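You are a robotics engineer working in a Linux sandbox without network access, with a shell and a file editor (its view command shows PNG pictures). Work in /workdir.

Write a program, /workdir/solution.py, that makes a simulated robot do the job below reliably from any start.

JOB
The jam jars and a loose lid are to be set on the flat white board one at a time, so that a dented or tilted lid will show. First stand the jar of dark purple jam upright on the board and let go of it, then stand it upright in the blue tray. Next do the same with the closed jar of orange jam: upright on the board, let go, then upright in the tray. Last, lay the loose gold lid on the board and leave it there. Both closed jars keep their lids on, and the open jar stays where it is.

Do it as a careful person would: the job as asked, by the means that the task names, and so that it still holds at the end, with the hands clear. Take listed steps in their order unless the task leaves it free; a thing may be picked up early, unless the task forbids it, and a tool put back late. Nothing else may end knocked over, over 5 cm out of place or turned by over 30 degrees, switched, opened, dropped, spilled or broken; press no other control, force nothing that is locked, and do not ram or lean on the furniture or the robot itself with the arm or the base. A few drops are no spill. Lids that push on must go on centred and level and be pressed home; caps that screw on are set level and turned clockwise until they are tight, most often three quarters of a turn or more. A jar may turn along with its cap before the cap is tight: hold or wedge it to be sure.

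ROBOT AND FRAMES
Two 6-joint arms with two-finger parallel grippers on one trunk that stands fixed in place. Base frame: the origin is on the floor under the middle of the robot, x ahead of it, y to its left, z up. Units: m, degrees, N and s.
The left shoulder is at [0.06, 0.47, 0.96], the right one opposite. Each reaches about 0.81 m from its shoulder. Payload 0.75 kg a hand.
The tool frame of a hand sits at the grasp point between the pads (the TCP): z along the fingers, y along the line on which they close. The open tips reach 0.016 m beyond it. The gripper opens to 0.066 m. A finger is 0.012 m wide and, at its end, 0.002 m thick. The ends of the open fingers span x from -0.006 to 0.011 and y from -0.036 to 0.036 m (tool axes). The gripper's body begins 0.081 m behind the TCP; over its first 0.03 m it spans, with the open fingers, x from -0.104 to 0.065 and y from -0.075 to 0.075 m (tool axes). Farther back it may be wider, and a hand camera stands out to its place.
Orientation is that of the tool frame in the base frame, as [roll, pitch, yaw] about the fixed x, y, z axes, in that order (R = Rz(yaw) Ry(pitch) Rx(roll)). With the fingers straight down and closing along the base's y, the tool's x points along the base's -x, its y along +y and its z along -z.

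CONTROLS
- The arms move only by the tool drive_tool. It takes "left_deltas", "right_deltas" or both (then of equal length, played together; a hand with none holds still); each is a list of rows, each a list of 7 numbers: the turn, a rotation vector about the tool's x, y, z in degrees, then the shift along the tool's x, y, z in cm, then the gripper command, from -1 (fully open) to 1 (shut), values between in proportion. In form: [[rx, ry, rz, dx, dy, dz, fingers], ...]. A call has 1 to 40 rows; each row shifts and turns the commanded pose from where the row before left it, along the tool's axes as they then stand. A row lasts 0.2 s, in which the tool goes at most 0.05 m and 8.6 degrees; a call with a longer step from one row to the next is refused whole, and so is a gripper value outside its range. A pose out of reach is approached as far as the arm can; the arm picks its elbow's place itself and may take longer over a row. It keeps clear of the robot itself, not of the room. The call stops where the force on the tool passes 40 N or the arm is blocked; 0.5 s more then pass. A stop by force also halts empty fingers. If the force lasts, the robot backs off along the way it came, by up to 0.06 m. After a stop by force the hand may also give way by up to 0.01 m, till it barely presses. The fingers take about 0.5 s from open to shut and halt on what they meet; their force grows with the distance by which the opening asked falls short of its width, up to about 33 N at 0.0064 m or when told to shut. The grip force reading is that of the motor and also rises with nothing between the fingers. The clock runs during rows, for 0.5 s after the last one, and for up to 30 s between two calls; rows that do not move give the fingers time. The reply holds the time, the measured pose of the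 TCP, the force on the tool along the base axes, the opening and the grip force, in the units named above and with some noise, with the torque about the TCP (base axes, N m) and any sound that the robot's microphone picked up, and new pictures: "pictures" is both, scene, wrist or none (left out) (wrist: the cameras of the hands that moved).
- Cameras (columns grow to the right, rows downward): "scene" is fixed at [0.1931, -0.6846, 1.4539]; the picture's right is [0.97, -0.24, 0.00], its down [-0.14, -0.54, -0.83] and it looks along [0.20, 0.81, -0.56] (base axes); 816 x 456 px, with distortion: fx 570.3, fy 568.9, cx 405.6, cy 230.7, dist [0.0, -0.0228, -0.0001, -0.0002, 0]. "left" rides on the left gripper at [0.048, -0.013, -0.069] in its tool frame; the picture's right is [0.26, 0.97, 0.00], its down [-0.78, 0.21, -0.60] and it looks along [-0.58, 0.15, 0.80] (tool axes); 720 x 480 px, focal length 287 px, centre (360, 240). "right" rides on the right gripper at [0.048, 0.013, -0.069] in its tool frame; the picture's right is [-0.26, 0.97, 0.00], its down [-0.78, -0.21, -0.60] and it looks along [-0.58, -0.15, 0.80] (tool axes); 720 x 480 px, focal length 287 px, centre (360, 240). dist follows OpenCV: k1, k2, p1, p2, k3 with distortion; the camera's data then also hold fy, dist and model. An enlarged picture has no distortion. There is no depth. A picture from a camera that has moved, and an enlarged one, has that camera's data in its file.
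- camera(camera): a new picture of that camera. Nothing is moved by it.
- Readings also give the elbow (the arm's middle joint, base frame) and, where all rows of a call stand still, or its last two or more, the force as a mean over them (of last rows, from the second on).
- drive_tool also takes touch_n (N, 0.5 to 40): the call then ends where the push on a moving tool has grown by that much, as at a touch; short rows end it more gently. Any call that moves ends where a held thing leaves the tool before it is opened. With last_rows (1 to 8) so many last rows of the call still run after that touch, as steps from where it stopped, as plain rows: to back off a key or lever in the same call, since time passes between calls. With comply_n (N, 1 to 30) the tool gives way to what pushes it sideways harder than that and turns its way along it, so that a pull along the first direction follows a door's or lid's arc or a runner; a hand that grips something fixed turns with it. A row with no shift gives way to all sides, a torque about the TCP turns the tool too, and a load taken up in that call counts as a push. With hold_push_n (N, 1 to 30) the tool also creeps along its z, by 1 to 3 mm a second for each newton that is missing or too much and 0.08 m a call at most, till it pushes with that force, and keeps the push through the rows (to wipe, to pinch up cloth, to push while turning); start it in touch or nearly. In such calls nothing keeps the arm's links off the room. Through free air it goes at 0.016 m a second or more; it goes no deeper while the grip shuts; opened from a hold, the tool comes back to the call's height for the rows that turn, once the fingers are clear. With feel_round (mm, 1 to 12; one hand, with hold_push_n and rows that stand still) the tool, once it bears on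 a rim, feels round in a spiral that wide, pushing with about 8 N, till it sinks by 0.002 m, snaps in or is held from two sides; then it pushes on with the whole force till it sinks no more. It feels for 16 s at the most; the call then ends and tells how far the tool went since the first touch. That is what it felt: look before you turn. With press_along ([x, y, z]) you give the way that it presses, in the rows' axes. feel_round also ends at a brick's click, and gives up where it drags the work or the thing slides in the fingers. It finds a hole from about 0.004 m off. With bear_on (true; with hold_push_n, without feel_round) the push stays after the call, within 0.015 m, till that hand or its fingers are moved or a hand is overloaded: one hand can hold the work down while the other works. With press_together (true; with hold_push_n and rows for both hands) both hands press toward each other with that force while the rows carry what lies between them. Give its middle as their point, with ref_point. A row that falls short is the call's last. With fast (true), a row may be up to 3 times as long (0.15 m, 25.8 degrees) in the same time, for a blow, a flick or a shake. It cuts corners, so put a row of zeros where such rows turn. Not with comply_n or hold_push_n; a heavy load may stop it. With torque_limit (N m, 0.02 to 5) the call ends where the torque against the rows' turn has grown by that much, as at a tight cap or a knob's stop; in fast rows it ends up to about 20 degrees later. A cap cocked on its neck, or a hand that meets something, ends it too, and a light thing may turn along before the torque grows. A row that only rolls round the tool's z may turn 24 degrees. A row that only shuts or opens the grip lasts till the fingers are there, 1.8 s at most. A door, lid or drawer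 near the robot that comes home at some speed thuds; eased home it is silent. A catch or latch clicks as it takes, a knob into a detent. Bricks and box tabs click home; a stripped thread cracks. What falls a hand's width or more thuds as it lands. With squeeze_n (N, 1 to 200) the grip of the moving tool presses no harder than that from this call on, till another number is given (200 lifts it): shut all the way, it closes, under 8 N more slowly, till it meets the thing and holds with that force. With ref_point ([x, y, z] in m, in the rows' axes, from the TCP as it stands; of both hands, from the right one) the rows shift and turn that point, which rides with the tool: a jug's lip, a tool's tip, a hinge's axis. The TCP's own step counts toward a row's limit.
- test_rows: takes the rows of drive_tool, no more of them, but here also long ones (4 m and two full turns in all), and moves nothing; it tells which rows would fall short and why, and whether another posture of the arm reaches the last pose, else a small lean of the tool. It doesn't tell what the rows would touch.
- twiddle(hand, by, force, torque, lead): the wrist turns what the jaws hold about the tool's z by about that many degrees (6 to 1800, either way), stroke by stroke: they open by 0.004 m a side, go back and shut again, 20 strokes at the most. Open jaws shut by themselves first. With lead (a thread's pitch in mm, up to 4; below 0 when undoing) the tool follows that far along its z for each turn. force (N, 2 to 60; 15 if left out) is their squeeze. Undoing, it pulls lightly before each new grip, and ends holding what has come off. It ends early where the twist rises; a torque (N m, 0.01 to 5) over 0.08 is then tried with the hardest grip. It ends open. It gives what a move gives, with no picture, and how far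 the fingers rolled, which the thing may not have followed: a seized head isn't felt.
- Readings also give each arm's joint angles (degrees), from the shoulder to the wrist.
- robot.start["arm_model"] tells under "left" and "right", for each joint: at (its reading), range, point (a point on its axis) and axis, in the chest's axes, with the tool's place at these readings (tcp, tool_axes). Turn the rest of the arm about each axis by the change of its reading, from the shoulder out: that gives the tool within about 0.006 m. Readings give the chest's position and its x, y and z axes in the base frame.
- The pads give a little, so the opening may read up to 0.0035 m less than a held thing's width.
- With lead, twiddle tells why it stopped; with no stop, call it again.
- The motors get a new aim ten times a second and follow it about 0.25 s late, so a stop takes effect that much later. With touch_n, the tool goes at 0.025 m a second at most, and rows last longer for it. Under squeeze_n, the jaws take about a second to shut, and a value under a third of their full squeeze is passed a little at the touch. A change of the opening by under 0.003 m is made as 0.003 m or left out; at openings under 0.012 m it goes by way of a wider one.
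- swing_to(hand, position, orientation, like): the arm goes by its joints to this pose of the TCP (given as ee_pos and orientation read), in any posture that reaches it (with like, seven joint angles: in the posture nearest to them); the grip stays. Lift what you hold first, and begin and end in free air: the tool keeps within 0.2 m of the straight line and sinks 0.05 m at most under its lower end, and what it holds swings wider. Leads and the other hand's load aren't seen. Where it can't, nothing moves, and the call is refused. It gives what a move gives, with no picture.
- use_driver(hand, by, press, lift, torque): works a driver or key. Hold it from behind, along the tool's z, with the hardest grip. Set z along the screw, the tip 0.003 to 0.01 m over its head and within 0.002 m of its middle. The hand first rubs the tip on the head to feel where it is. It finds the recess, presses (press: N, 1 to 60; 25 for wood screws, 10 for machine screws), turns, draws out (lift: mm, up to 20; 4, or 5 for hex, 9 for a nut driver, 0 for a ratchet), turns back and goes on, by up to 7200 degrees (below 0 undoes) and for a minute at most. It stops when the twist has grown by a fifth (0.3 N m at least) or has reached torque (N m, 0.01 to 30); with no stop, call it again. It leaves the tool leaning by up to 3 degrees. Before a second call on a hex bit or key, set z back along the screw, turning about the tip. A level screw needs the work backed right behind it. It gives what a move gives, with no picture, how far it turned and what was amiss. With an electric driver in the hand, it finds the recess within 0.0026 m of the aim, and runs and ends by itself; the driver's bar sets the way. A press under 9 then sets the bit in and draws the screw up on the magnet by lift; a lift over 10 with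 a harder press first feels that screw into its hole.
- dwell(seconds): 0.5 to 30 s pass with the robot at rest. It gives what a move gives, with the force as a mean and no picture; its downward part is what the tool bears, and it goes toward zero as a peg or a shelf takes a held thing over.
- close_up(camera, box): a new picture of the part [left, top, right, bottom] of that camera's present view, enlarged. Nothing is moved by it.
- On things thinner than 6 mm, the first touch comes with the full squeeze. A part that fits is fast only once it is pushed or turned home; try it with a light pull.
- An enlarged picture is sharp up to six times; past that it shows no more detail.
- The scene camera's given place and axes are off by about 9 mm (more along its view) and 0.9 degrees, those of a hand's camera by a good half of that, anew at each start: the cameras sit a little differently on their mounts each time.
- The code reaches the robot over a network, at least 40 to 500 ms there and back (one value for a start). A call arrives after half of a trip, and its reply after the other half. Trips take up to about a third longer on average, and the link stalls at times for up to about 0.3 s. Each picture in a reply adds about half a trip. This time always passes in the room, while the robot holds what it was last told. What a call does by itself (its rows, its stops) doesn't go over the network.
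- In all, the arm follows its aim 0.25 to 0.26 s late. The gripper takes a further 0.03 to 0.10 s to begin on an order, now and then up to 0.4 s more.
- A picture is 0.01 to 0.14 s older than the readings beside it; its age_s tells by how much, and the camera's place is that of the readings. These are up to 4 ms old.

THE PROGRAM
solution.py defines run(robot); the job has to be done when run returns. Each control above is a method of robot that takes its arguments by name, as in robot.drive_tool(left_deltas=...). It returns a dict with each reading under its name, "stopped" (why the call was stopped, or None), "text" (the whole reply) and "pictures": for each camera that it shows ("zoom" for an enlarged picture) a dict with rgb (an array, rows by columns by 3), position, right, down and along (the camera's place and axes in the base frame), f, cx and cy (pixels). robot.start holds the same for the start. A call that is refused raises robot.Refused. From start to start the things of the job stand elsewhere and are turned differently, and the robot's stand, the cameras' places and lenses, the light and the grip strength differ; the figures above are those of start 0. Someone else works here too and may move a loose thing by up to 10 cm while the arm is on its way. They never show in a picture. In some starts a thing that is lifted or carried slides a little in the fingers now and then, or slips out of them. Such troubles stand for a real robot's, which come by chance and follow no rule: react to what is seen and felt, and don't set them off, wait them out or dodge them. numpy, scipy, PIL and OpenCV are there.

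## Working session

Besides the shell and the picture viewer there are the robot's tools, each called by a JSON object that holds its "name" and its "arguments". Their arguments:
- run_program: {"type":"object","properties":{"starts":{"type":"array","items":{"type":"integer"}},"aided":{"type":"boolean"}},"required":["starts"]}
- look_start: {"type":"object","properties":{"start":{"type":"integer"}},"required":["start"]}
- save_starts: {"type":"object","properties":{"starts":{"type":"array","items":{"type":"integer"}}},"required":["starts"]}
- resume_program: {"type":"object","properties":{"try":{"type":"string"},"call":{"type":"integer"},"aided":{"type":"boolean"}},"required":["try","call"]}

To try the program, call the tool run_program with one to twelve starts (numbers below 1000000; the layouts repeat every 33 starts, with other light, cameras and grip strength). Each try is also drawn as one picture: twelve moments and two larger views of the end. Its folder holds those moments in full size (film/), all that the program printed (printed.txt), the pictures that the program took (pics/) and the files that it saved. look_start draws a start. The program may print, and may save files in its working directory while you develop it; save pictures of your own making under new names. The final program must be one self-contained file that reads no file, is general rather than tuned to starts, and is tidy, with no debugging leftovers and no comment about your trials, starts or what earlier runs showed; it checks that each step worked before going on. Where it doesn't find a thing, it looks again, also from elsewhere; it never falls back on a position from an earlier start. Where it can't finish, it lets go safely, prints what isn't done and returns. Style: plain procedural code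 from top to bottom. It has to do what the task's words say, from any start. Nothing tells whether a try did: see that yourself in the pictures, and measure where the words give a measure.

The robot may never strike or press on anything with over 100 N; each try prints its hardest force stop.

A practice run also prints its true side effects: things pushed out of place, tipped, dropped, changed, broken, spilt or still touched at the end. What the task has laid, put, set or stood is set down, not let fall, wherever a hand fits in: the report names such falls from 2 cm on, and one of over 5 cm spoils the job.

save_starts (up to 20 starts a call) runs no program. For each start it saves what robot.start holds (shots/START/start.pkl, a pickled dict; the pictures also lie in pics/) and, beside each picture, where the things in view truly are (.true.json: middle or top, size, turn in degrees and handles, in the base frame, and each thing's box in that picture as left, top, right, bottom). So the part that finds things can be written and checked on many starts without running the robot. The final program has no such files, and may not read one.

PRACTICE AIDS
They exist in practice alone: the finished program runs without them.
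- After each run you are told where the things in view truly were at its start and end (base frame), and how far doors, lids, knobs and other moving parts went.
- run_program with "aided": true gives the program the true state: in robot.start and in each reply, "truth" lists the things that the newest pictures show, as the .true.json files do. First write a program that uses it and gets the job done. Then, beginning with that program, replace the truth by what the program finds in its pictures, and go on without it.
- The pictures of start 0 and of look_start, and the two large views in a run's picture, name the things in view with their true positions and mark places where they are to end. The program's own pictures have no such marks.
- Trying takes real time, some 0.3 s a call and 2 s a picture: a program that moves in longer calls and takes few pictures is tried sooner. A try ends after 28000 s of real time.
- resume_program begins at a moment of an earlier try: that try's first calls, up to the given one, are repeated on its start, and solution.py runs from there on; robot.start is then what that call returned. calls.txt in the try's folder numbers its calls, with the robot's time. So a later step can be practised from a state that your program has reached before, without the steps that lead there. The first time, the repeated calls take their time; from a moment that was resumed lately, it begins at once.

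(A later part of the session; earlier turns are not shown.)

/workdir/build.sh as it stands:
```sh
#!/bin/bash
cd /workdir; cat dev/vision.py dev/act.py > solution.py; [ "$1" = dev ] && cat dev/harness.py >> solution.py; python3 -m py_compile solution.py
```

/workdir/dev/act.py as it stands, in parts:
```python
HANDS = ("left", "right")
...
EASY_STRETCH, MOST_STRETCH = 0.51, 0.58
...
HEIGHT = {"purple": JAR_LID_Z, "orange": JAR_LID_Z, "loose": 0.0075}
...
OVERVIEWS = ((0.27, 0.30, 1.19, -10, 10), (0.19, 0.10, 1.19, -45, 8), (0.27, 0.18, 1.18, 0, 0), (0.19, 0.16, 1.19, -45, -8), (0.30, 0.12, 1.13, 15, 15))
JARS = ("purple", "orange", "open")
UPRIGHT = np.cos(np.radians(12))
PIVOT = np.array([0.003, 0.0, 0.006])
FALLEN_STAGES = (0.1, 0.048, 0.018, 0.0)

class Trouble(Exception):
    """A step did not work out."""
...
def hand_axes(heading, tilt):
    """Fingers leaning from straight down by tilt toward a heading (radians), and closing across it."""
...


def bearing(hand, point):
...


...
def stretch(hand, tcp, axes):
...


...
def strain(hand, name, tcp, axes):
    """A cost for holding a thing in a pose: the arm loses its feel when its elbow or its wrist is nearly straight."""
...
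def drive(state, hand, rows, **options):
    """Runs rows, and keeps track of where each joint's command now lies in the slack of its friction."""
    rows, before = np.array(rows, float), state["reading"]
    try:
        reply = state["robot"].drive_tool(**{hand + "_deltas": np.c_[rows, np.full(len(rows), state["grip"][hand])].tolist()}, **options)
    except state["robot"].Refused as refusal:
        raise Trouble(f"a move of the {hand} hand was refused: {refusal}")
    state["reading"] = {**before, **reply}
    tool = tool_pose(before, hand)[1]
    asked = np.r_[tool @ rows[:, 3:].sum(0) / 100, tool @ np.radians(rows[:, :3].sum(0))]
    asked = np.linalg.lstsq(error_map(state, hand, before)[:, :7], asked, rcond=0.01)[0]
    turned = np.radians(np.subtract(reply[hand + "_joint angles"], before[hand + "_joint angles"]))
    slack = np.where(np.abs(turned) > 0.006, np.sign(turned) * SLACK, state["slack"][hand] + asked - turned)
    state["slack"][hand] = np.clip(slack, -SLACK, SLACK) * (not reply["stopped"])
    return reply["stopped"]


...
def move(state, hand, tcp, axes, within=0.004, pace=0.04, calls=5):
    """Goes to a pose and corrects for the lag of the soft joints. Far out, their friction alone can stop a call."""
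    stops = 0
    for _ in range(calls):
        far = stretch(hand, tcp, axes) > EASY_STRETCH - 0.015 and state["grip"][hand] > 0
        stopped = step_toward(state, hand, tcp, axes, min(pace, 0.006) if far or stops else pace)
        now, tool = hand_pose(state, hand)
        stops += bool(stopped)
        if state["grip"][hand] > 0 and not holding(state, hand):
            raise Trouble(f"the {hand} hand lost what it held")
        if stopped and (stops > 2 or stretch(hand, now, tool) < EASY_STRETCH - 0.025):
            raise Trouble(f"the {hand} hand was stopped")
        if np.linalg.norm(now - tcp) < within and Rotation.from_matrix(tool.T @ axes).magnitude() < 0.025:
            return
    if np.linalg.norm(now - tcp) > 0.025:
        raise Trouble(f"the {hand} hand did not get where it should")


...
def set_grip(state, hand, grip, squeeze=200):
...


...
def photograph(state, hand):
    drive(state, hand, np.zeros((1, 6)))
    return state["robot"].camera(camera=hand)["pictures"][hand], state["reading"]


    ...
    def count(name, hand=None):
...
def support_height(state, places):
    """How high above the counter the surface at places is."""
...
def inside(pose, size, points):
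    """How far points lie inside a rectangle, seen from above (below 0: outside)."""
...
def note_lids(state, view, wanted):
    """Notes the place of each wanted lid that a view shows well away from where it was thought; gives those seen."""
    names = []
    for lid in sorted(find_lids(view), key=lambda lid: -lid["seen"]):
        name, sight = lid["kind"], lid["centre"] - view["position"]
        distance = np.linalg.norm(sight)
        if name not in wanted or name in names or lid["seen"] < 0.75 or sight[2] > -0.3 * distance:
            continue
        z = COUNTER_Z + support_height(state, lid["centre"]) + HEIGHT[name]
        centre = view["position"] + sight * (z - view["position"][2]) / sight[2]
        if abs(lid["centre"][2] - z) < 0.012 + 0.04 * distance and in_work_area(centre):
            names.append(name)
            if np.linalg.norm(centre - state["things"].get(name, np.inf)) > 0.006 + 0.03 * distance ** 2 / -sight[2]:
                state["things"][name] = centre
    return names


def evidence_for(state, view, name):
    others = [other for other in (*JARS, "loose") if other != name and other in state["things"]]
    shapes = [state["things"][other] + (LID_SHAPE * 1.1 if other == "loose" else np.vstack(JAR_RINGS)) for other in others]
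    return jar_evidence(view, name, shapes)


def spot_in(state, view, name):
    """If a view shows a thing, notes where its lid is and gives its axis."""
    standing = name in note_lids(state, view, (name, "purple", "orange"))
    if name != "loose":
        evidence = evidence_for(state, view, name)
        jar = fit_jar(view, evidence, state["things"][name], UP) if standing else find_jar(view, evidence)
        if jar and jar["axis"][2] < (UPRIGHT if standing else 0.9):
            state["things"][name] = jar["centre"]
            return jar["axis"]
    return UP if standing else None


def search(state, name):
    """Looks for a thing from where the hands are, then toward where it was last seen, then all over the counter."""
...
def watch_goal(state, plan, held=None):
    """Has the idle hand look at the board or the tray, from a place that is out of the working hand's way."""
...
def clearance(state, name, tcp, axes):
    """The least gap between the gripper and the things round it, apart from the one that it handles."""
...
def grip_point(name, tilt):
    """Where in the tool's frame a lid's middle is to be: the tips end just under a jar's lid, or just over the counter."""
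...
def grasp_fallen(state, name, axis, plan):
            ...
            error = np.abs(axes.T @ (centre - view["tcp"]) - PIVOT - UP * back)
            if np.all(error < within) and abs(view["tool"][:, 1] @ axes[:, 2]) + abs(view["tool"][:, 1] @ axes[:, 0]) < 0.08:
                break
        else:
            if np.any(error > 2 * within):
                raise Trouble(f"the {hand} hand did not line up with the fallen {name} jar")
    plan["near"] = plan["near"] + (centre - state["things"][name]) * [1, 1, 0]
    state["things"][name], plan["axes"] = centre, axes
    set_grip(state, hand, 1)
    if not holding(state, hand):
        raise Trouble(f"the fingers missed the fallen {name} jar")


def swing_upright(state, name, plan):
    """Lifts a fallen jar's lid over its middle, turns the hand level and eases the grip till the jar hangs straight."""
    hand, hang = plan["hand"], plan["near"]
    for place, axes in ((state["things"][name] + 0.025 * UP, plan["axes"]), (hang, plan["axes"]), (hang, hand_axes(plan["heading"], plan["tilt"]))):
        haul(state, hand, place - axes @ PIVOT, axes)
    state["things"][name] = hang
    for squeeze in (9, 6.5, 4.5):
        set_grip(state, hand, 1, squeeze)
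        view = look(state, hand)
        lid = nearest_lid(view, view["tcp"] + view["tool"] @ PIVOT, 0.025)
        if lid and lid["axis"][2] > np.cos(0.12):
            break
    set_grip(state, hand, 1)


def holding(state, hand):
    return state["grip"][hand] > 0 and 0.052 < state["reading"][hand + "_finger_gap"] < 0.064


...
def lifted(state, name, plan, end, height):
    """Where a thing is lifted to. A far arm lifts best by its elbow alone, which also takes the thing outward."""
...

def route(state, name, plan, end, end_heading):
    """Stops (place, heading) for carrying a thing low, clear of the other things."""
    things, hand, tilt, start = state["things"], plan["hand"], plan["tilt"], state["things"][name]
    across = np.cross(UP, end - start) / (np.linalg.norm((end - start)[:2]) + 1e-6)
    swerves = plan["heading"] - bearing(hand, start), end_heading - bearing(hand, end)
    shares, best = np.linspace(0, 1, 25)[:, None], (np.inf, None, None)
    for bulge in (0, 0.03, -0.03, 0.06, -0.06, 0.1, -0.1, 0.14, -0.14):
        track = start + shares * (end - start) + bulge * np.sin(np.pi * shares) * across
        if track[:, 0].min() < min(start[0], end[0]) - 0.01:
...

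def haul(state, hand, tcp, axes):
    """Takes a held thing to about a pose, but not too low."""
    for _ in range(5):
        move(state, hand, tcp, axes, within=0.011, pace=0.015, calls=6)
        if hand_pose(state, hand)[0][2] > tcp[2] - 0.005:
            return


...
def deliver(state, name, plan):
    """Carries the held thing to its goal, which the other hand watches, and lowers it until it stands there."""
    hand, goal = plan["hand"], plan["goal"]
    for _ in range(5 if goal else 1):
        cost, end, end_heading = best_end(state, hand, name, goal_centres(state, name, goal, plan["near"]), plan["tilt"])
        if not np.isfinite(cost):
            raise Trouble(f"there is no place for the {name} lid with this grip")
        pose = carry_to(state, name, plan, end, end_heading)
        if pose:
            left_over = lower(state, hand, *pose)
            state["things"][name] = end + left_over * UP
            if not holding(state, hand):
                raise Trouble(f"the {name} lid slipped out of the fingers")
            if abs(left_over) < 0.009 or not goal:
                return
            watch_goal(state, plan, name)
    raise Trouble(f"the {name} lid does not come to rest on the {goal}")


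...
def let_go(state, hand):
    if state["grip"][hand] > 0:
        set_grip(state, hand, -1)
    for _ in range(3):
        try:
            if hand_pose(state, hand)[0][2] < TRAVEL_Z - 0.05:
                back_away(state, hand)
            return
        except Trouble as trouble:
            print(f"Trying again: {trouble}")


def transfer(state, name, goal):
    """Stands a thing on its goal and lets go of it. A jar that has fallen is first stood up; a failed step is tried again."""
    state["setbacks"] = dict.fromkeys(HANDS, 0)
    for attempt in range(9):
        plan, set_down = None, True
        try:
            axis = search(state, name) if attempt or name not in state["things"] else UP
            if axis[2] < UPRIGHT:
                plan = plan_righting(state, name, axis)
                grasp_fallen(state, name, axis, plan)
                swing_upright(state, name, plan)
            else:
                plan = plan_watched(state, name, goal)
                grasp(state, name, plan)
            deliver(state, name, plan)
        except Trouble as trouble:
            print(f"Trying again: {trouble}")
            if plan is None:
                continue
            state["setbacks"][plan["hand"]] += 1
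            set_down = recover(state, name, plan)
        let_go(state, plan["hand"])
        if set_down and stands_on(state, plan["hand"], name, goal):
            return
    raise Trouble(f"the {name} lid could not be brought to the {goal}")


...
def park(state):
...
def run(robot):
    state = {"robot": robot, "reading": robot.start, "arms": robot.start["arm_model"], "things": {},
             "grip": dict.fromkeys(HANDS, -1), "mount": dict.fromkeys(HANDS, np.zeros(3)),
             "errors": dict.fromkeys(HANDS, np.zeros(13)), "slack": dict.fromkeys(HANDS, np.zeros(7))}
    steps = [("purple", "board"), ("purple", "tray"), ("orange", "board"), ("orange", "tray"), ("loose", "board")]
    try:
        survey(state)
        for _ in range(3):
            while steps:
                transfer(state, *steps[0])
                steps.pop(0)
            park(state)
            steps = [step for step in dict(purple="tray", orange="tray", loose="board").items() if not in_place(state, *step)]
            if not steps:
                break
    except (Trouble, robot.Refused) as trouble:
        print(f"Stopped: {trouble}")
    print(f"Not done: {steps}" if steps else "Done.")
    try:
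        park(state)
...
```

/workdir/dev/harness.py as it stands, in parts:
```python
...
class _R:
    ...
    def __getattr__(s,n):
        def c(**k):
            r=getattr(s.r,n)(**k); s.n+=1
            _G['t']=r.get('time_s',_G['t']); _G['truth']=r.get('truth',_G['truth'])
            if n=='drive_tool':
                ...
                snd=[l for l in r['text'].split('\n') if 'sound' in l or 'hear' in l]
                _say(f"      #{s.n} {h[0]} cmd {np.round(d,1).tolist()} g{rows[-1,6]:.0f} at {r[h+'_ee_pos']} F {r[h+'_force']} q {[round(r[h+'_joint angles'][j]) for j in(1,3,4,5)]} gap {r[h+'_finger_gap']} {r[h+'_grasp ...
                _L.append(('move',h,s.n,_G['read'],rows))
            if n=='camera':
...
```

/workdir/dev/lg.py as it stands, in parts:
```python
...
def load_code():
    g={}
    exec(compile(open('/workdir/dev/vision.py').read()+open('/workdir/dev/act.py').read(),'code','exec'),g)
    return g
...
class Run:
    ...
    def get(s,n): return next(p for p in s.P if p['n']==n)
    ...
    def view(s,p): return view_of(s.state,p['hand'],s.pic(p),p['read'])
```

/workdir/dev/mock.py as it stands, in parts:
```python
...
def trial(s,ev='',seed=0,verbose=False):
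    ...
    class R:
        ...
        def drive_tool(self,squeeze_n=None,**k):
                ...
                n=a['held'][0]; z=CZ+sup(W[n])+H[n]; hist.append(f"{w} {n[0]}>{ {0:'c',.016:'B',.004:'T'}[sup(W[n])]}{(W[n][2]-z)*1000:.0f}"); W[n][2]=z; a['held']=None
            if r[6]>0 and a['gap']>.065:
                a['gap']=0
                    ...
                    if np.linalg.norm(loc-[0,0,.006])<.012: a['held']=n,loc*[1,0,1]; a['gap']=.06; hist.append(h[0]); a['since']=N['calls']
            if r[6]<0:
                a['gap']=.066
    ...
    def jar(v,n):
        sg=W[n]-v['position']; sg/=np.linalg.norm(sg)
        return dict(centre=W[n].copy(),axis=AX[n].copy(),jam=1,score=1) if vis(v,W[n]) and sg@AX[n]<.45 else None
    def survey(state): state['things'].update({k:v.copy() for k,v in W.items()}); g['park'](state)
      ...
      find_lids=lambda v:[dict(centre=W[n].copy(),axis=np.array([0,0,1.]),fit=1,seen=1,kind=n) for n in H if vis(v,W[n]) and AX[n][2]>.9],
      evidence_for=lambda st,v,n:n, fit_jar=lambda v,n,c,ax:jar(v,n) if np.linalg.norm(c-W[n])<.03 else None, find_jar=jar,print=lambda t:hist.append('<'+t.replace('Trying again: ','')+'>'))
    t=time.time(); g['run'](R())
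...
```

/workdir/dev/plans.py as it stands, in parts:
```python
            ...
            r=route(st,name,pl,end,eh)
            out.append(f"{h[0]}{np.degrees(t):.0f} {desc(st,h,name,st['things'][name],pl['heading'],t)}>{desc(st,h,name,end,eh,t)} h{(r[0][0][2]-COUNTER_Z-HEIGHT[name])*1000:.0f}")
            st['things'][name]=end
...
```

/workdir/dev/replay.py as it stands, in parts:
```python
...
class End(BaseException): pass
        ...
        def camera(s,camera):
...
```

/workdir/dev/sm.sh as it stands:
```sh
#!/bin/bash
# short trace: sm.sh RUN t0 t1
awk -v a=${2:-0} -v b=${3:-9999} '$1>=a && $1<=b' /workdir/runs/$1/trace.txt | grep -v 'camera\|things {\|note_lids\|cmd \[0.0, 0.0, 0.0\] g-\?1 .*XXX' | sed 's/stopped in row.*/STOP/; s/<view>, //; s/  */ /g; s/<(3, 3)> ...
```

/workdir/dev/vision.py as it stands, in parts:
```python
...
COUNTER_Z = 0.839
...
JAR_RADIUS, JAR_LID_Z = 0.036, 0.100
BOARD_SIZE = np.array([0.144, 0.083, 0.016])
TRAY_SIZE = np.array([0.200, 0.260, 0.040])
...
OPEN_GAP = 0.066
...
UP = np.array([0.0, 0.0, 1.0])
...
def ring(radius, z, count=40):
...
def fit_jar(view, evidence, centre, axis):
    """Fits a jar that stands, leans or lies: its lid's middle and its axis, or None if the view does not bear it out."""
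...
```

```bash
cd /workdir; export W=210; dev/sm.sh 010_start35 282 329 | grep -v 'cmd \[0.0,0.0,0.0\] g-1' | cut -c1-200; cat /tmp/show.py
```

```text
282.7 watch_goal -> None
282.7 plan_righting (,purple,[0.2258,-0.9741,-0.0124]) -> {hand:left,tilt:0.6981,heading:-0.8736,goal:None,near:[0.4486,0.006,0.967],axes:}
282.7 >> grasp_fallen (,purple,[0.2258,-0.9741,-0.0124],{hand:left,tilt:0.6981,heading:-0.8736,goal:None,near:[0.4486,0.006,0.967],axes:})
286.9 #192 l cmd [-12.6,-298.1,-235.8] g-1 at [0.3962,-0.0258,1.0337] F [-9.1,20.5,-5.1] q [32,59,-38,66] gap 0.0661 0.1 
288.0 #193 l cmd [-7.2,5.9,16.0] g-1 at [0.3911,-0.0262,1.0317] F [10.2,-22.4,4.8] q [30,62,-37,64] gap 0.0661 0.1 
289.8 #194 l cmd [2.0,-1.3,-82.2] g-1 at [0.3901,-0.0246,0.9753] F [1.3,-1.9,5.7] q [30,73,-43,53] gap 0.0661 0.0 
291.3 #195 l cmd [0.6,2.7,-44.5] g-1 at [0.3909,-0.024,0.9279] F [-2.7,5.0,3.5] q [35,74,-44,52] gap 0.0661 0.0 
292.4 #196 l cmd [-0.8,0.5,39.3] g-1 at [0.3904,-0.025,0.9428] F [3.7,-9.5,-4.6] q [34,74,-43,52] gap 0.0661 0.0 
293.7 fit_jar (<(480,720,6)>,[0.4599,-0.0427,0.8743],[0.2258,-0.9741,-0.0124]) -> {centre:[0.4673,-0.0449,0.871],axis:[0.1505,-0.9872,-0.0526],score:0.3424,jam:0.2424}
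296.5 #199 l cmd [1.4,-2.4,99.8] g-1 at [0.3902,-0.0266,1.0401] F [-0.1,1.1,-8.4] q [30,60,-37,65] gap 0.0661 0.2 
297.6 #200 l cmd [10.9,-3.2,-14.9] g-1 at [0.3995,-0.0257,1.0461] F [-8.4,16.4,-4.9] q [30,59,-35,64] gap 0.0661 0.2 
299.4 #201 l cmd [0.2,2.1,-104.3] g-1 at [0.4024,-0.0277,0.9485] F [0.4,-2.3,5.3] q [34,70,-40,53] gap 0.0661 0.1 
300.5 fit_jar (<(480,720,6)>,[0.4673,-0.0449,0.871],[0.1505,-0.9872,-0.0526]) -> {centre:[0.4653,-0.0428,0.8724],axis:[0.1764,-0.9814,-0.075],score:0.2855,jam:0.1919}
303.6 #204 l cmd [32.6,-7.4,-32.7] g-1 at [0.4333,-0.0322,0.9115] F [-9.2,16.3,1.2] q [41,67,-41,49] gap 0.0661 0.1 
304.8 #205 l cmd [-4.7,-0.9,-3.3] g-1 at [0.4329,-0.0335,0.9107] F [-1.5,1.9,3.8] q [41,66,-41,49] gap 0.0661 0.1 
305.9 fit_jar (<(480,720,6)>,[0.4653,-0.0428,0.8724],[0.1764,-0.9814,-0.075]) -> {centre:[0.4627,-0.0417,0.8755],axis:[0.205,-0.977,-0.0579],score:0.2151,jam:0.1638}
308.8 #208 l cmd [20.5,-5.1,-16.0] g-1 at [0.4484,-0.0389,0.8906] F [-11.5,20.9,1.9] q [45,64,-42,47] gap 0.0661 0.0 
309.9 fit_jar (<(480,720,6)>,[0.4627,-0.0417,0.8755],[0.205,-0.977,-0.0579]) -> None
312.7 #211 l cmd [11.0,-2.5,-12.8] g-1 at [0.4601,-0.0407,0.8785] F [-11.7,19.5,2.6] q [48,61,-42,47] gap 0.0661 0.0 
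313.8 fit_jar (<(480,720,6)>,[0.4627,-0.0417,0.8755],[0.205,-0.977,-0.0579]) -> None
317.0 #214 l cmd [0.0,0.0,0.0] g1 at [0.4605,-0.0416,0.8777] F [-5.7,6.6,2.8] q [48,60,-41,47] gap 0.0594 32.5 
317.0 grasp_fallen -> None
317.0 >> swing_upright (,purple,{hand:left,tilt:0.6981,heading:-0.8736,goal:None,near:[0.4514,0.007,0.967],axes:})
319.5 #215 l cmd [1.0,-1.1,41.5] g1 at [0.4581,-0.0388,0.8817] F [-0.7,1.3,-13.1] q [48,59,-39,50] gap 0.0594 33.4 
321.7 #216 l cmd [0.1,-1.1,17.9] g1 at [0.4623,-0.0415,0.9145] F [0.7,-1.7,-0.1] q [45,59,-40,50] gap 0.0 21.7 STOP
321.7 !! swing_upright Trouble('the left hand lost what it held')
321.7 >> recover (,purple,{hand:left,tilt:0.6981,heading:-0.8736,goal:None,near:[0.4514,0.007,0.967],axes:})
321.7 recover -> False
321.7 TRUTH blu [0.535,0.02,0.875] t90 ; mel [0.444,0.103,0.847] t0 ; har [0.682,0.053,0.859] t0 ; apr [0.435,-0.089,0.891] t0 ; lid [0.44,-0.22,0.847] t0 ; lid [0.435,-0.089,0.939] t0 ; lid [0.542,-0
321.7 >> let_go (,left)
325.4 #218 l cmd [1.5,-2.0,42.9] g-1 at [0.4629,-0.0411,0.9365] F [-0.2,1.6,-7.9] q [44,56,-38,53] gap 0.0655 0.1 
327.1 #219 l cmd [-5.5,39.4,22.8] g-1 at [0.4568,-0.0048,0.9646] F [11.3,-21.9,1.1] q [34,68,-39,50] gap 0.0655 0.2 
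327.1 let_go -> None
327.1 >> search (,purple)
328.2 fit_jar (<(480,720,6)>,[0.5507,-0.0485,0.8688],[0.4698,-0.8138,-0.342]) -> {centre:[0.5478,-0.0276,0.8679],axis:[0.4524,-0.8422,-0.2934],score:0.4997,jam:0.4143}
328.2 fit_jar (<(480,720,6)>,[0.5042,-0.0184,0.9102],[-0.1574,-0.8925,0.4226]) -> {centre:[0.5489,-0.035,0.8712],axis:[0.0746,-0.9972,0.0019],score:0.5148,jam:0.3970}
328.2 find_jar (<(480,720,6)>) -> {centre:[0.5489,-0.035,0.8712],axis:[0.0746,-0.9972,0.0019],score:0.5148,jam:0.3970}
328.2 spot_in (,purple) -> [0.0746,-0.9972,0.0019]
328.2 search -> [0.0746,-0.9972,0.0019]
328.2 TRUTH blu [0.535,0.02,0.875] t90 ; mel [0.444,0.103,0.847] t0 ; har [0.682,0.053,0.859] t0 ; apr [0.434,-0.09,0.891] t0 ; lid [0.44,-0.22,0.847] t0 ; lid [0.434,-0.09,0.939] t0 ; lid [0.542,-0.0
328.2 plan_transfer (,purple,[0.5452,0.0148,0.991],None,[0.5452,0.0148,0.991],(left)) -> {hand:left,tilt:1.0472,heading:-0.7535,goal:None,near:[0.5452,0.0148,0.991]}
328.2 plan_transfer (,purple,[0.5452,0.0148,0.991],None,[0.5452,0.0148,0.991],(right)) -> {hand:right,tilt:1.1170,heading:0.9945,goal:None,near:[0.5452,0.0148,0.991]}
328.2 !! plan_righting Trouble('no hand can reach the lid of the fallen purple jar')
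328.2 >> search (,purple)
import sys; sys.path.insert(0,'/workdir/dev')
from lg import *
ims=[]
for a in sys.argv[2:]:
    run,ns=a.split(':'); R=Run(run)
    for n in ns.split(','):
        p=min(R.P,key=lambda p:abs(p['n']-int(n))); im=R.pic(p)['rgb'].copy(); cv2.putText(im,f"{run[-2:]} {p['hand'][0]}{p['n']}",(10,470),0,1,(0,255,0),2); ims.append(im)
mont(ims,min(len(ims),2 if len(ims)<5 else 3),'/workdir/m.png',float(sys.argv[1]))
```

```bash
cd /workdir; export W=200; grep -E 'TRUTH|>> (lower|carry_to|watch|grasp)|lower +->|lid_in_hand|stands_on|calib' runs/010_start17/trace.txt | awk '$1<70 || $1>480 && $1<702' | sed 's/; apr.*//; s/  */ /g; s/, /,/g' | cut -c1-170 | head -50; dev/sm.sh 010_start17 598 640 | grep '#.* l cmd' | grep -v 'cmd \[0.0,0.0,0.0' | cut -c1-110; python3 /tmp/show.py 0.6 010_start35:198,207,210,213
```

```text
4.9 calibrate_mount ((<view>,<view>)) -> ([0.0016,-0.0038,0.009],1.0000)
8.1 calibrate_mount ((<view>,<view>,<view>)) -> ([0.0016,-0.0038,0.009],1.0000)
11.4 calibrate_mount ((<view>,<view>,<view>,<view>)) -> ([0.0016,-0.0038,0.009],1.0000)
14.0 calibrate_mount ((<view>,<view>)) -> ([0.0085,-0.0032,-0.0079],1.0000)
17.1 calibrate_mount ((<view>,<view>,<view>)) -> ([0.0085,-0.0032,-0.0079],1.0000)
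20.4 calibrate_mount ((<view>,<view>,<view>,<view>)) -> ([0.0085,-0.0032,-0.0079],1.0000)
66.1 TRUTH blu [0.345,0.221,0.891] t0 ; mel [0.331,0.049,0.847] t0 ; har [0.61,0.154,0.859] t0 
66.1 calib {'left': [1.1,0.1,0.0,-0.2,-2.2,-0.8,-1.4,-0.4,0.4,0.7,0.4,-0.4,0.1],'right': [-0.4,-0.1,0.0,-0.2,0.4,0.5,-3.2,0.4,-0.4,-0.5,0.2,-0.1,-0.2]}
66.1 >> watch_goal (,{hand:left,tilt:0.4887,heading:-0.7118,goal:board,near:None})
480.5 lower -> -0.0148
480.5 TRUTH blu [0.439,0.11,0.892] t2 ; mel [0.329,0.046,0.847] t0 ; har [0.61,0.154,0.859] t0 
480.5 TRUTH blu [0.439,0.11,0.892] t2 ; mel [0.329,0.046,0.847] t0 ; har [0.61,0.154,0.859] t0 
480.5 TRUTH blu [0.439,0.11,0.892] t2 ; mel [0.329,0.046,0.847] t0 ; har [0.61,0.154,0.859] t0 
486.9 stands_on (,right,purple,board) -> False
486.9 TRUTH blu [0.44,0.109,0.891] t0 ; mel [0.329,0.046,0.847] t0 ; har [0.61,0.154,0.859] t0 
488.1 TRUTH blu [0.44,0.109,0.891] t0 ; mel [0.329,0.046,0.847] t0 ; har [0.61,0.154,0.859] t0 
488.1 >> watch_goal (,{hand:left,tilt:0.4887,heading:-0.8500,goal:board,near:None})
496.1 >> watch_goal (,{hand:left,tilt:0.4887,heading:-0.8500,goal:board,near:None})
505.0 >> grasp (,purple,{hand:left,tilt:0.4887,heading:-0.8500,goal:board,near:None})
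510.4 TRUTH blu [0.44,0.109,0.891] t0 ; mel [0.329,0.046,0.847] t0 ; har [0.61,0.154,0.859] t0 
511.4 TRUTH blu [0.44,0.109,0.891] t0 ; mel [0.329,0.046,0.847] t0 ; har [0.61,0.154,0.859] t0 
511.4 >> watch_goal (,{hand:left,tilt:0.4887,heading:-0.7547,goal:board,near:None})
514.2 >> watch_goal (,{hand:left,tilt:0.4887,heading:-0.7547,goal:board,near:None})
515.9 >> grasp (,purple,{hand:left,tilt:0.4887,heading:-0.7547,goal:board,near:None})
535.6 TRUTH blu [0.44,0.109,0.891] t0 ; mel [0.329,0.046,0.847] t0 ; har [0.61,0.154,0.859] t0 
535.6 >> carry_to (,purple,{hand:left,tilt:0.4887,heading:-0.7547,goal:board,near:None},[0.3209,0.0311,0.955],-1.0345)
536.4 lid_in_hand (,left,purple,0.4887) -> [0.0048,0.0,0.0046]
539.9 lid_in_hand (,left,purple,0.4887) -> [0.005,0.0,0.0042]
544.2 lid_in_hand (,left,purple,0.4887) -> [0.005,0.0,0.0041]
548.4 lid_in_hand (,left,purple,0.4887) -> [0.0052,0.0,0.0037]
549.5 >> carry_to (,purple,{hand:left,tilt:0.4887,heading:-0.8927,goal:board,near:None},[0.3183,0.03,0.955],-1.0400)
551.3 lid_in_hand (,left,purple,0.4887) -> [0.0052,0.0,0.0037]
553.2 lid_in_hand (,left,purple,0.4887) -> [0.0047,0.0,0.004]
557.4 lid_in_hand (,left,purple,0.4887) -> [0.0046,0.0,0.0039]
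561.5 lid_in_hand (,left,purple,0.4887) -> [0.0043,0.0,0.0053]
562.8 >> lower (,left,[0.3189,0.0288,0.9616],<(3,3)>)
573.6 lower -> 0.0010
573.6 TRUTH blu [0.317,0.028,0.907] t0 ; mel [0.329,0.046,0.847] t0 ; har [0.61,0.154,0.859] t0 
573.6 TRUTH blu [0.317,0.028,0.907] t0 ; mel [0.329,0.046,0.847] t0 ; har [0.61,0.154,0.859] t0 
578.4 stands_on (,left,purple,board) -> True
578.4 TRUTH blu [0.317,0.028,0.907] t0 ; mel [0.329,0.046,0.847] t0 ; har [0.61,0.154,0.859] t0 
578.4 >> watch_goal (,{hand:left,tilt:0.4887,heading:-1.0395,goal:tray,near:None})
582.1 >> watch_goal (,{hand:left,tilt:0.4887,heading:-1.0395,goal:tray,near:None})
583.3 >> grasp (,purple,{hand:left,tilt:0.4887,heading:-1.0395,goal:tray,near:None})
598.7 TRUTH blu [0.318,0.029,0.907] t1 ; mel [0.329,0.046,0.847] t0 ; har [0.61,0.154,0.859] t0 
598.7 >> carry_to (,purple,{hand:left,tilt:0.4887,heading:-1.0395,goal:tray,near:None},[0.5386,0.2048,0.943],-0.5059)
599.5 lid_in_hand (,left,purple,0.4887) -> [0.0042,0.0,0.0037]
603.2 lid_in_hand (,left,purple,0.4887) -> [0.005,0.0,0.0027]
606.6 lid_in_hand (,left,purple,0.4887) -> [0.0049,0.0,0.0028]
610.0 lid_in_hand (,left,purple,0.4887) -> [0.005,0.0,0.0025]
601.6 #610 l cmd [-0.3,-3.3,53.8] g1 at [0.3227,0.0331,0.986] F [1.7,-0.4,-15.0] q [15,88,1,52] gap 0.0587 33.
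602.4 #611 l cmd [-3.1,1.5,7.9] g1 at [0.3206,0.0322,0.9995] F [11.1,-19.2,-2.1] q [13,89,2,51] gap 0.0587 32.
605.8 #616 l cmd [29.2,25.0,-2.5] g1 at [0.35,0.0534,0.9964] F [11.2,-17.3,-3.1] q [13,90,2,51] gap 0.059 32.9
609.3 #621 l cmd [25.5,23.0,1.7] g1 at [0.3752,0.0744,0.9971] F [9.9,-12.9,-5.7] q [13,90,2,51] gap 0.059 32.9
612.8 #626 l cmd [27.7,23.1,-0.0] g1 at [0.4041,0.0987,0.9978] F [7.2,-8.8,-6.7] q [13,90,3,51] gap 0.059 32.8
616.3 #631 l cmd [30.2,19.8,-1.9] g1 at [0.4321,0.12,1.0043] F [-8.0,6.1,-9.8] q [13,89,2,51] gap 0.059 33.2 
619.8 #636 l cmd [24.5,22.4,-9.0] g1 at [0.4576,0.1411,1.0034] F [-14.8,10.4,-9.8] q [14,87,2,52] gap 0.059 32
623.2 #641 l cmd [27.1,24.3,-5.8] g1 at [0.4851,0.1634,0.9976] F [-15.4,10.0,-10.8] q [16,85,2,53] gap 0.059 3
626.8 #646 l cmd [27.3,24.1,1.0] g1 at [0.5135,0.186,0.9991] F [-9.3,6.2,-4.9] q [18,82,2,54] gap 0.059 33.3 
630.9 #651 l cmd [26.0,22.9,-0.6] g1 at [0.5403,0.2084,0.9979] F [-18.0,8.8,-9.5] q [20,78,2,55] gap 0.059 32.
634.6 #656 l cmd [-2.9,-0.7,-15.4] g1 at [0.5407,0.2072,0.9885] F [2.3,-1.2,2.1] q [21,79,2,53] gap 0.059 32.9
636.0 #657 l cmd [-0.2,0.8,-10.2] g1 at [0.542,0.2071,0.9811] F [1.9,-2.2,3.1] q [21,80,2,51] gap 0.059 33.0 
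637.3 #658 l cmd [-1.4,0.9,-10.4] g1 at [0.5443,0.2077,0.98] F [13.4,-5.9,12.7] q [21,81,1,50] gap 0.059 32.4 
638.7 #659 l cmd [-4.8,0.1,-10.5] g1 at [0.543,0.2074,0.9798] F [10.9,-4.9,13.5] q [21,82,2,49] gap 0.059 33.0
639.4 #660 l cmd [0.6,-0.5,12.0] g1 at [0.5342,0.2106,0.9684] F [-3.8,3.1,-3.0] q [22,82,1,52] gap 0.059 32.9 
```

View /workdir/m.png

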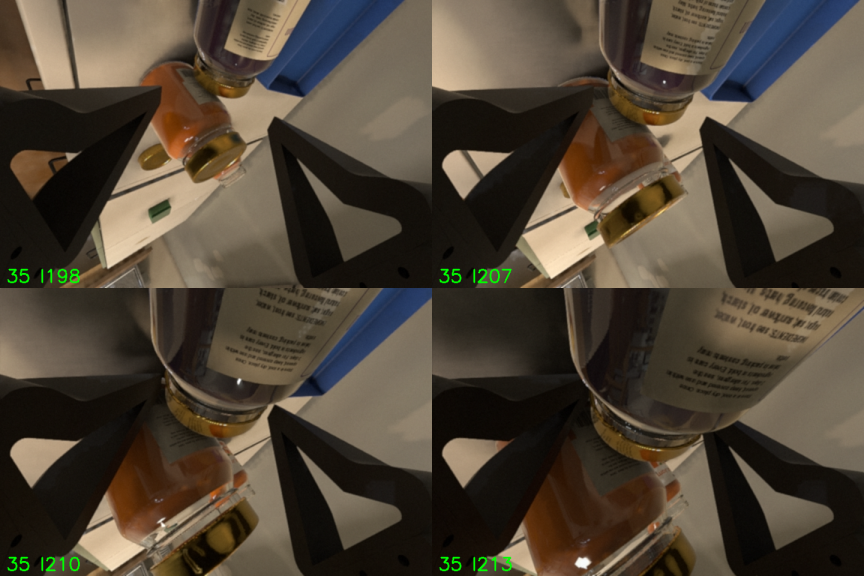

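```bash
cd /workdir
python3 - <<'E'
import glob,re,numpy as np
for f in sorted(glob.glob('runs/0[01][5-8,0]_*/trace.txt')):
    prev=None; out=[]; T=0; t0=None; gaps=set()
    for l in open(f):
        if '>> deliver' in l: prev=None; t0=float(l.split()[0])
        if ('   deliver' in l or '!! deliver' in l) and t0: T+=float(l.split()[0])-t0; t0=None
        m=re.search(r'^(\S+) +lid_in_hand \(, (\w+), (\w+), (\S+)\) -> \[(.*)\]',l)
        if m:
            v=np.array(eval(m[5])); t=float(m[4])
            if prev is not None:
                d=v-prev; dz=-(d[0]*np.sin(t)+d[2]*np.cos(t))
                if np.linalg.norm(d)>.0025: out.append(f'{m[1]}{m[3][0]} {dz*1000:.1f}/{np.linalg.norm(d)*1000:.1f}')
            prev=v
        m=re.search(r'g1 at .* gap (0\.0[56]\d*) (\S+)',l)
        if m: gaps.add((float(m[1]),round(float(m[2]))))
    big=[g for g in gaps if g[1]>18]
    print(f[5:-10],f'{T:.0f}s',np.median(big,0) if big else '',out)
E
grep -h 'gap 0.0 ' runs/010_start1[678]/trace.txt | head -3 | cut -c90-400
```

```text
005_start0 0s [ 0.0596 33.    ] ['331.3l -6.0/6.5']
005_start1 0s [ 0.0597 23.    ] ['216.4o -0.1/2.9', '333.4l -7.1/8.1']
005_start2 0s [ 0.0593 23.    ] ['152.2p 0.4/3.8', '162.7p -6.4/8.9', '171.4p 5.9/8.1', '178.8p -6.4/9.0', '254.2p 4.7/4.8', '313.1o 2.7/7.7']
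007_start11 0s [ 0.059 33.   ] ['197.4p -0.5/4.7', '287.9o 1.3/2.9', '644.5l -6.7/7.0', '667.4l 2.1/5.3', '674.4l -2.6/6.0']
007_start12 0s [ 0.0591 33.    ] ['143.4p -1.7/5.4', '293.1o 1.9/7.3', '368.9l -6.4/7.3']
007_start2 0s [ 0.0597 23.    ] ['245.7p 2.4/8.2', '329.2o -1.6/3.1']
007_start3 0s [ 0.0595 33.    ] ['178.6p -0.6/2.9', '325.1o 2.1/3.0', '402.4l -7.0/7.0']
007_start4 0s [ 0.05935 33.     ] ['236.4p 1.9/3.5', '314.1o -0.4/2.6', '334.8o -0.8/2.9', '340.0o 1.1/4.3', '345.7o -1.1/4.2', '385.0o -0.1/2.9', '507.6l -4.0/4.6']
007_start6 0s [ 0.0595 22.    ] ['213.1p 2.6/5.9', '490.7l -5.4/5.6']
007_start7 0s [ 0.0595 23.5   ] ['267.5o 1.7/4.7', '272.5o -0.8/3.3', '434.9l -9.1/9.2']
007_start9 0s  []
008_start10 196s [ 0.0595 33.    ] ['176.6p 1.9/6.4']
008_start13 194s [ 0.0592 32.    ] []
008_start14 331s [ 0.06 21.  ] ['451.0o -1.9/2.5']
008_start15 222s [ 0.0588 33.    ] []
008_start16 119s [ 0.0601 33.    ] []
008_start18 66s [ 0.0595 23.    ] []
008_start35 549s [ 0.0591 33.    ] ['216.6p 0.6/3.8', '567.0o -10.7/10.7']
008_start5 0s  []
008_start8 172s [ 0.0589 32.    ] []
008_start9 234s [ 0.0595 27.    ] ['330.7o -0.2/3.2', '335.7o -0.4/3.5']
010_start12 204s [ 0.05935 33.     ] []
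010_start16 246s [ 0.0595 33.    ] ['207.5p 1.1/5.4', '211.5p -0.6/5.1', '215.5p -1.8/5.7', '219.6p 1.6/5.6']
010_start17 559s [ 0.0592 33.    ] ['139.0p -19.0/19.4']
010_start18 231s [ 0.05945 23.     ] []
010_start19 211s [ 0.0591 33.    ] ['253.4o 0.3/2.6']
010_start35 52s [ 0.0594 33.    ] []
010_start4 240s [ 0.0596 33.    ] []
010_start5 175s [ 0.0598 33.    ] ['108.8p 2.1/4.0']
] q [21, 82, 3, 40] gap 0.0 25.5 stopped in row 4 (right hand): the held thing left the tool; the commanded pose is now the measured one 
q [-9, 121, 1, 42] gap 0.0 22.8 stopped in row 4 (left hand): the held thing left the tool; the commanded pose is now the measured one 
3] q [3, 104, 2, 47] gap 0.0 25.0 stopped in row 1 (left hand): the held thing left the tool; the commanded pose is now the measured one 
```

```bash
cd /workdir; cat > /tmp/a.py <<'E'
import sys; sys.path.insert(0,'/workdir/dev')
from lg import *
np.set_printoptions(linewidth=200,suppress=True,precision=4)
R=Run('010_start35')
for n in (198,203,207,210,213):
    p=min(R.P,key=lambda p:abs(p['n']-n)); v=R.view(p)
    print(n,v['tcp'],[(t['name'][:3],t['centre'],t.get('tilt')) for t in p['truth'] if t['name'][:3] in('blu','lid') and t['centre'][1]>-.08 and t['centre'][2]<.9])
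print(v['tool'])
E
python3 /tmp/a.py
```

```text
198 [ 0.389  -0.0271  0.9488] [('blu', [0.454, 0.008, 0.875], 90), ('lid', [0.461, -0.04, 0.876], 90)]
203 [ 0.4013 -0.0296  0.9526] [('blu', [0.454, 0.008, 0.875], 90), ('lid', [0.461, -0.04, 0.876], 90)]
207 [ 0.4305 -0.0364  0.9156] [('blu', [0.454, 0.008, 0.875], 90), ('lid', [0.461, -0.04, 0.876], 90)]
210 [ 0.4478 -0.0416  0.8966] [('blu', [0.454, 0.008, 0.875], 90), ('lid', [0.461, -0.04, 0.876], 90)]
213 [ 0.4591 -0.0436  0.8842] [('blu', [0.455, 0.008, 0.875], 90), ('lid', [0.462, -0.04, 0.876], 90)]
[[ 0.0355  0.7497  0.6609]
 [ 0.9744  0.121  -0.1897]
 [-0.2222  0.6506 -0.7262]]
```

```bash
cd /workdir; python3 - <<'E'
p='dev/act.py'; s=open(p).read()
def rep(a,b,n=1):
    global s
    assert s.count(a)>=1 and (n==0 or s.count(a)==n),(a,s.count(a))
    s=s.replace(a,b)
rep('''JARS = ("purple", "orange", "open")
''','''JARS = ("purple", "orange", "open")
# The fingers are sent only a little under a lid's width, so they cannot snap shut and fling a jar that leaves them.
OPEN, GRIP = -1.0, 1 - 2 * 0.0565 / OPEN_GAP
''')
rep('''    state["reading"] = {**before, **reply}
''','''    state["reading"], state["settled"][hand] = {**before, **reply}, not rows.any()
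''')
rep('''EASY_STRETCH - 0.015 and state["grip"][hand] > 0''','''EASY_STRETCH - 0.015 and state["grip"][hand] == GRIP''')
rep('''if state["grip"][hand] > 0 and not holding''','''if state["grip"][hand] == GRIP and not holding''')
rep('''    drive(state, hand, np.zeros((1, 6)))
    return state["robot"]''','''    if not state["settled"][hand]:
        drive(state, hand, np.zeros((1, 6)))
    return state["robot"]''')
rep('''    state["things"][name] = centre
    state["errors"][hand][9] += planned[2] - centre[2]
    centre[2] = planned[2]
    set_grip(state, hand, 1, 15 if name == "loose" else 200)
''','''    offsets = COUNTER_Z + support_height(state, centre + ring(0.02, 0, 8)) + HEIGHT[name] - centre[2]
    correction = np.clip(offsets[np.abs(offsets).argmin()], -0.005, 0.005)
    state["errors"][hand][9] += correction
    state["things"][name] = centre + correction * UP
    set_grip(state, hand, GRIP, 15 if name == "loose" else 200)
''')
rep('set_grip(state, hand, 1)','set_grip(state, hand, GRIP)',2)
rep('set_grip(state, hand, 1, squeeze)','set_grip(state, hand, GRIP, squeeze)')
rep('''state["grip"][hand] > 0 and 0.052 < state["reading"][hand + "_finger_gap"] < 0.064''','''state["grip"][hand] == GRIP and 0.0578 < state["reading"][hand + "_finger_gap"] < 0.064''')
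rep('''    if state["grip"][hand] > 0:
        set_grip(state, hand, -1)''','''    if state["grip"][hand] == GRIP:
        set_grip(state, hand, OPEN)''')
rep('''"grip": dict.fromkeys(HANDS, -1), "mount"''','''"grip": dict.fromkeys(HANDS, OPEN), "settled": dict.fromkeys(HANDS, False), "mount"''')
a=s.index('def route('); b=s.index('def haul(')
s=s[:a]+'''def stops_on(state, track):
    """Which points of a track to stop at, none over an edge; and how high each must be for the stretch that follows it."""
    on_board, in_tray = inside(state["things"]["board"], BOARD_SIZE, track), inside(state["things"]["tray"], TRAY_SIZE, track)
    over_edge = (np.abs(on_board + 0.012) < 0.022) | (np.abs(in_tray) < JAR_RADIUS)
    length = np.r_[0, np.cumsum(np.linalg.norm(np.diff(track[:, :2], axis=0), axis=1))]
    stops = [0]
    while stops[-1] < len(track) - 1:
        ahead = np.arange(stops[-1] + 1, len(track))
        cost = np.abs(length[ahead] - length[stops[-1]] - 0.05) + 0.06 * over_edge[ahead] - 0.025 * (ahead == ahead[-1])
        stops.append(ahead[cost.argmin()])
    tops = np.maximum(BOARD_SIZE[2] * (on_board > -JAR_RADIUS - 0.015), TRAY_SIZE[2] * (in_tray > -JAR_RADIUS - 0.015))
    return stops, np.maximum.accumulate(tops)[stops[1:] + stops[-1:]] + 0.014


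def route(state, name, plan, end, end_heading):
    """Stops (place, heading) for carrying a thing low, clear of the other things."""
    things, hand, tilt, start = state["things"], plan["hand"], plan["tilt"], state["things"][name]
    across = np.cross(UP, end - start) / (np.linalg.norm((end - start)[:2]) + 1e-6)
    swerves = plan["heading"] - bearing(hand, start), end_heading - bearing(hand, end)
    shares, best = np.linspace(0, 1, 31)[:, None], (np.inf, None)
    for bulge in (0, 0.03, -0.03, 0.06, -0.06, 0.1, -0.1, 0.14, -0.14):
        track = start + shares * (end - start) + bulge * np.sin(np.pi * shares) * across
        if track[:, 0].min() < min(start[0], end[0]) - 0.01:
            continue
        for least in (0, 0.07, 0.135):
            first = lifted(state, name, plan, end, max(stops_on(state, track)[1][0], least))
            places = track + (1 - shares) * (first - start)
            stops, heights = stops_on(state, places)
            places[:, 2] = COUNTER_Z + HEIGHT[name] + np.maximum(heights, least)[np.searchsorted(stops, range(len(places)))]
            places = np.stack([np.interp(range(len(places)), stops, places[stops, k]) for k in range(3)], axis=1)
            headings = [bearing(hand, place) + swerve for place, swerve in zip(places, np.interp(shares[:, 0], (0, 1), swerves))]
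            poses = [(place - hand_axes(heading, tilt) @ grip_point(name, tilt), hand_axes(heading, tilt))
                     for place, heading in zip(places[::2], headings[::2])]
            gaps = [np.linalg.norm(places[2:, :2] - things[jar][:2], axis=1).min() - 2 * JAR_RADIUS
                    for jar in JARS if jar != name and jar in things and least < 0.13]
            gap = min(gaps + [clearance(state, name, *pose) for pose in poses])
            cost = 40 * max(heights[-1], least) + 20 * least + 10 * abs(bulge) + (max(0.03 - gap, 0) / 0.012) ** 2
            cost += min(max(strain(hand, name, *pose) for pose in poses), 40) / 4
            if gap > 0.004 and cost < best[0] and max(stretch(hand, *pose) for pose in poses) < MOST_STRETCH + 0.012:
                best = (cost, [(places[k], headings[k]) for k in stops])
    if best[1] is None:
        raise Trouble(f"there is no free way for the {name} lid")
    return best[1]


'''+s[b:]
rep('''    for _ in range(5 if goal else 1):''','''    for _ in range(4):''')
rep('''            watch_goal(state, plan, name)
    raise''','''            before = state["things"][goal]
            watch_goal(state, plan, name)
            if left_over < 0 and state["things"][goal] is before:
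                return
    raise''')
rep('''    state["setbacks"] = dict.fromkeys(HANDS, 0)
    for attempt in range(9):''','''    state["setbacks"], unplanned = dict.fromkeys(HANDS, 0), 0
    for attempt in range(9):''')
rep('''            print(f"Trying again: {trouble}")
            if plan is None:
                continue
''','''            unplanned += plan is None
            if unplanned > 2:
                raise
            print(f"Trying again: {trouble}")
            if plan is None:
                park(state)
                continue
''')
rep('''def evidence_for(state, view, name):
    others = [other for other in (*JARS, "loose") if other != name and other in state["things"]]
''','''def evidence_for(state, view, name, reach=np.inf):
    """What in a view speaks for a jar, leaving out the other things that are within a reach of the camera."""
    others = [other for other in (*JARS, "loose")
              if other != name and np.linalg.norm(state["things"].get(other, np.inf) - view["position"]) < reach]
''')
rep('''            evidence = evidence_for(state, view, name)
            jar = fit_jar(view, evidence, centre, axis)''','''            evidence = evidence_for(state, view, name, np.linalg.norm(centre - view["position"]) if number else np.inf)
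            jar = fit_jar(view, evidence, centre, axis)''')
open(p,'w').write(s)
p='dev/mock.py'; s=open(p).read()
rep("if r[6]>0 and a['gap']>.065","if r[6]>-.9 and a['gap']>.065"); rep("if r[6]<0:","if r[6]<-.9:"); rep("evidence_for=lambda st,v,n:n","evidence_for=lambda st,v,n,r=0:n"); rep("sg@AX[n]<.45","sg@AX[n]<.7")
open(p,'w').write(s)
p='dev/harness.py'; s=open(p).read()
rep("            r=getattr(s.r,n)(**k); s.n+=1\n","            if _G['t']>_G.get('cap',850): raise RuntimeError('dev time cap')\n            r=getattr(s.r,n)(**k); s.n+=1\n")
rep("g{rows[-1,6]:.0f}","g{1 if rows[-1,6]>-.9 else -1}")
open(p,'w').write(s)
p='dev/plans.py'; s=open(p).read()
rep('''h{(r[0][0][2]-COUNTER_Z-HEIGHT[name])*1000:.0f}")''','''"+','.join(f"{np.linalg.norm((b[0]-a[0])[:2])*1000:.0f}^{(b[0][2]-COUNTER_Z-HEIGHT[name])*1000:.0f}" for a,b in zip([(st['things'][name],0)]+r,r)))''')
open(p,'w').write(s)
E
python3 dev/plans.py 0 2 5 7 16 18
```

```text
0 l28 332/32,-0>486/40,0 0^14,49^30,74^30,61^30 | l32 471/36,-0>507/38,0 0^54,37^54,52^54,105^54,30^54 | r40 446/23,-0>516/32,0 0^14,49^30,42^54,84^54,35^54 | l40 441/25,-0>508/30,0 0^54,31^54,102^54 | r28 338/18,-0>531/38,0 0^14,54^14,54^30,54^30,54^30,54^30
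2 l28 408/34,0>491/41,-0 0^30,48^30,52^30,31^30 | l52 408/8,13>526/18,0 0^30,52^30,7^54,52^54,85^54 | r56 389/-2,14>535/16,-0 0^14,50^30,50^30,56^30,31^30 | r64 519/4,15>543/7,-14 8^30,48^30,7^54,48^54,103^54 | r44 324/-3,-12>550/25,0 0^14,53^14,53^14,53^14,53^30,21^30,85^30
5 l32 396/29,-0>493/37,0 0^30,38^30,50^30,27^30 | l40 463/27,-0>509/30,-0 0^54,52^54,9^54,52^54,95^54,52^54 | r28 375/33,-0>462/39,0 0^30,39^30,51^30,27^30 | r44 402/17,0>516/26,-0 0^30,51^30,7^54,51^54,110^54 | r28 274/14,0>426/27,0 0^14,49^14,49^14,49^30,98^30
7 l28 395/33,0>402/36,-0 0^30,44^30,60^30,60^30 | l28 402/36,-0>503/41,-0 0^30,53^30,62^54,53^54,98^54 | r56 428/2,-14>519/14,0 0^14,51^14,51^14,51^30,77^30,26^30 | l44 342/14,0>516/27,11 0^30,51^30,67^54,42^54,93^54 | l40 549/28,-0>320/5,11 0^14,53^14,53^14,53^30,26^30,53^30,26^30
16 l40 358/18,0>503/30,0 0^14,48^14,48^30,32^30,72^30,40^30 | l56 453/6,14>525/13,0 0^30,31^30,52^54,42^54,84^54,52^54,52^54 | r32 429/31,-0>509/39,-0 0^30,42^30,53^30,64^30 | l48 474/18,0>507/21,-0 8^30,29^30,52^54,44^54,96^54 | r28 353/19,-0>492/34,-0 0^14,51^14,51^30,34^30,60^30,60^30
18 l28 431/35,-0>451/38,-0 0^14,48^14,48^30,27^30,54^30,27^30 | l48 381/11,13>520/22,0 0^30,39^30,62^54,39^54,93^54 | r56 404/-0,14>512/12,0 0^14,51^30,51^30,51^30,66^30 | r60 505/7,14>539/10,-0 8^30,49^30,66^54,33^54,99^54 | r36 351/10,9>553/34,0 0^14,55^14,55^14,55^30,44^30,77^30,44^30
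5.007207632064819
```

```bash
cd /workdir; (python3 dev/mock.py 0 2 16:tpurple:1 4:torange:4 5:tpurple:5 3:mpurple:1 6:gtray:1 > /tmp/a1.txt 2>&1 & python3 dev/mock.py 7:gboard:7 8:morange:8 9:mloose:10 10:otray:11 11:sloose:12 12:oboard:13 >/tmp/a2.txt 2>&1; wait); cat /tmp/a1.txt /tmp/a2.txt | cut -c1-420; ./build.sh dev
```

```text
0  l put p>B-0 l put p>T0 r put o>B0 l put o>T0 r put l>B0 <Done.> | calls 218 maxq 57  2s
2  l put p>B0 l put p>T0 r put o>B0 r put o>T-0 r put l>B-0 <Done.> | calls 234 maxq 122  3s
16 tpurple l put p>B0 l SLIP p>c55 TIP[0.53, -0.05]@298 <the purple lid slipped out of the fingers> <no hand can reach the lid of the fallen purple jar> <no hand can reach the lid of the fallen purple jar> <Stopped: no hand can reach the lid of the fallen purple jar> <Not done: [('purple', 'tray'), ('orange', 'board'), ('orange', 'tray'), ('loose', 'board')]> | calls 85 maxq 78  2s
4 torange l put p>B0 l put p>T-0 r SLIP o>B19 TIP[0.29, 0.1]@196 <the orange lid slipped out of the fingers> l put o>B-0 l put o>T0 l put l>B-0 <Done.> | calls 291 maxq 94  3s
5 tpurple l put p>B-0 l SLIP p>T50 TIP[0.5, -0.03]@290 <the left hand lost what it held> r put p>T0 r put o>B0 r put o>T0 r put l>B-0 <Done.> | calls 243 maxq 144  3s
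3 mpurple MOVED purple <the purple lid is not where it was> l put p>B-0 l put p>T-0 r put o>B-0 l put o>T0 r put l>B0 <Done.> | calls 255 maxq 85  3s
6 gtray l put p>B0 l MOVED tray put p>T0 l put o>B0 l put o>T-0 r put l>B0 <Done.> | calls 264 maxq 110 HITS {('orange', 7, 'let_go>back_away', 2, (9, -33, 16))} 3s
7 gboard l MOVED board put p>B0 l put p>T0 r put o>B-0 l put o>T-0 r put l>B0 <Done.> | calls 263 maxq 61  3s
8 morange l put p>B-0 l put p>T0 MOVED orange <the orange lid is not where it was> r put o>B0 r put o>T0 r put l>B-0 <Done.> | calls 234 maxq 59  3s
9 mloose l put p>B0 l put p>T0 r put o>B-0 l put o>T0 MOVED loose <the loose lid is not where it was> r put l>B0 <Done.> | calls 234 maxq 59  3s
10 otray MOVED tray l put p>B0 l put p>T0 r put o>B0 l put o>T0 r put l>B0 <Done.> | calls 239 maxq 59  3s
11 sloose l put p>B-0 l put p>T0 l put o>B0 l put o>T0 r SLIP l>c14 <the right hand lost what it held> l put l>B0 <Done.> | calls 258 maxq 110  3s
12 oboard MOVED board l put p>B-0 l put p>T0 l put o>B-0 l put o>T0 r put l>B-0 <Done.> | calls 262 maxq 60  3s
```

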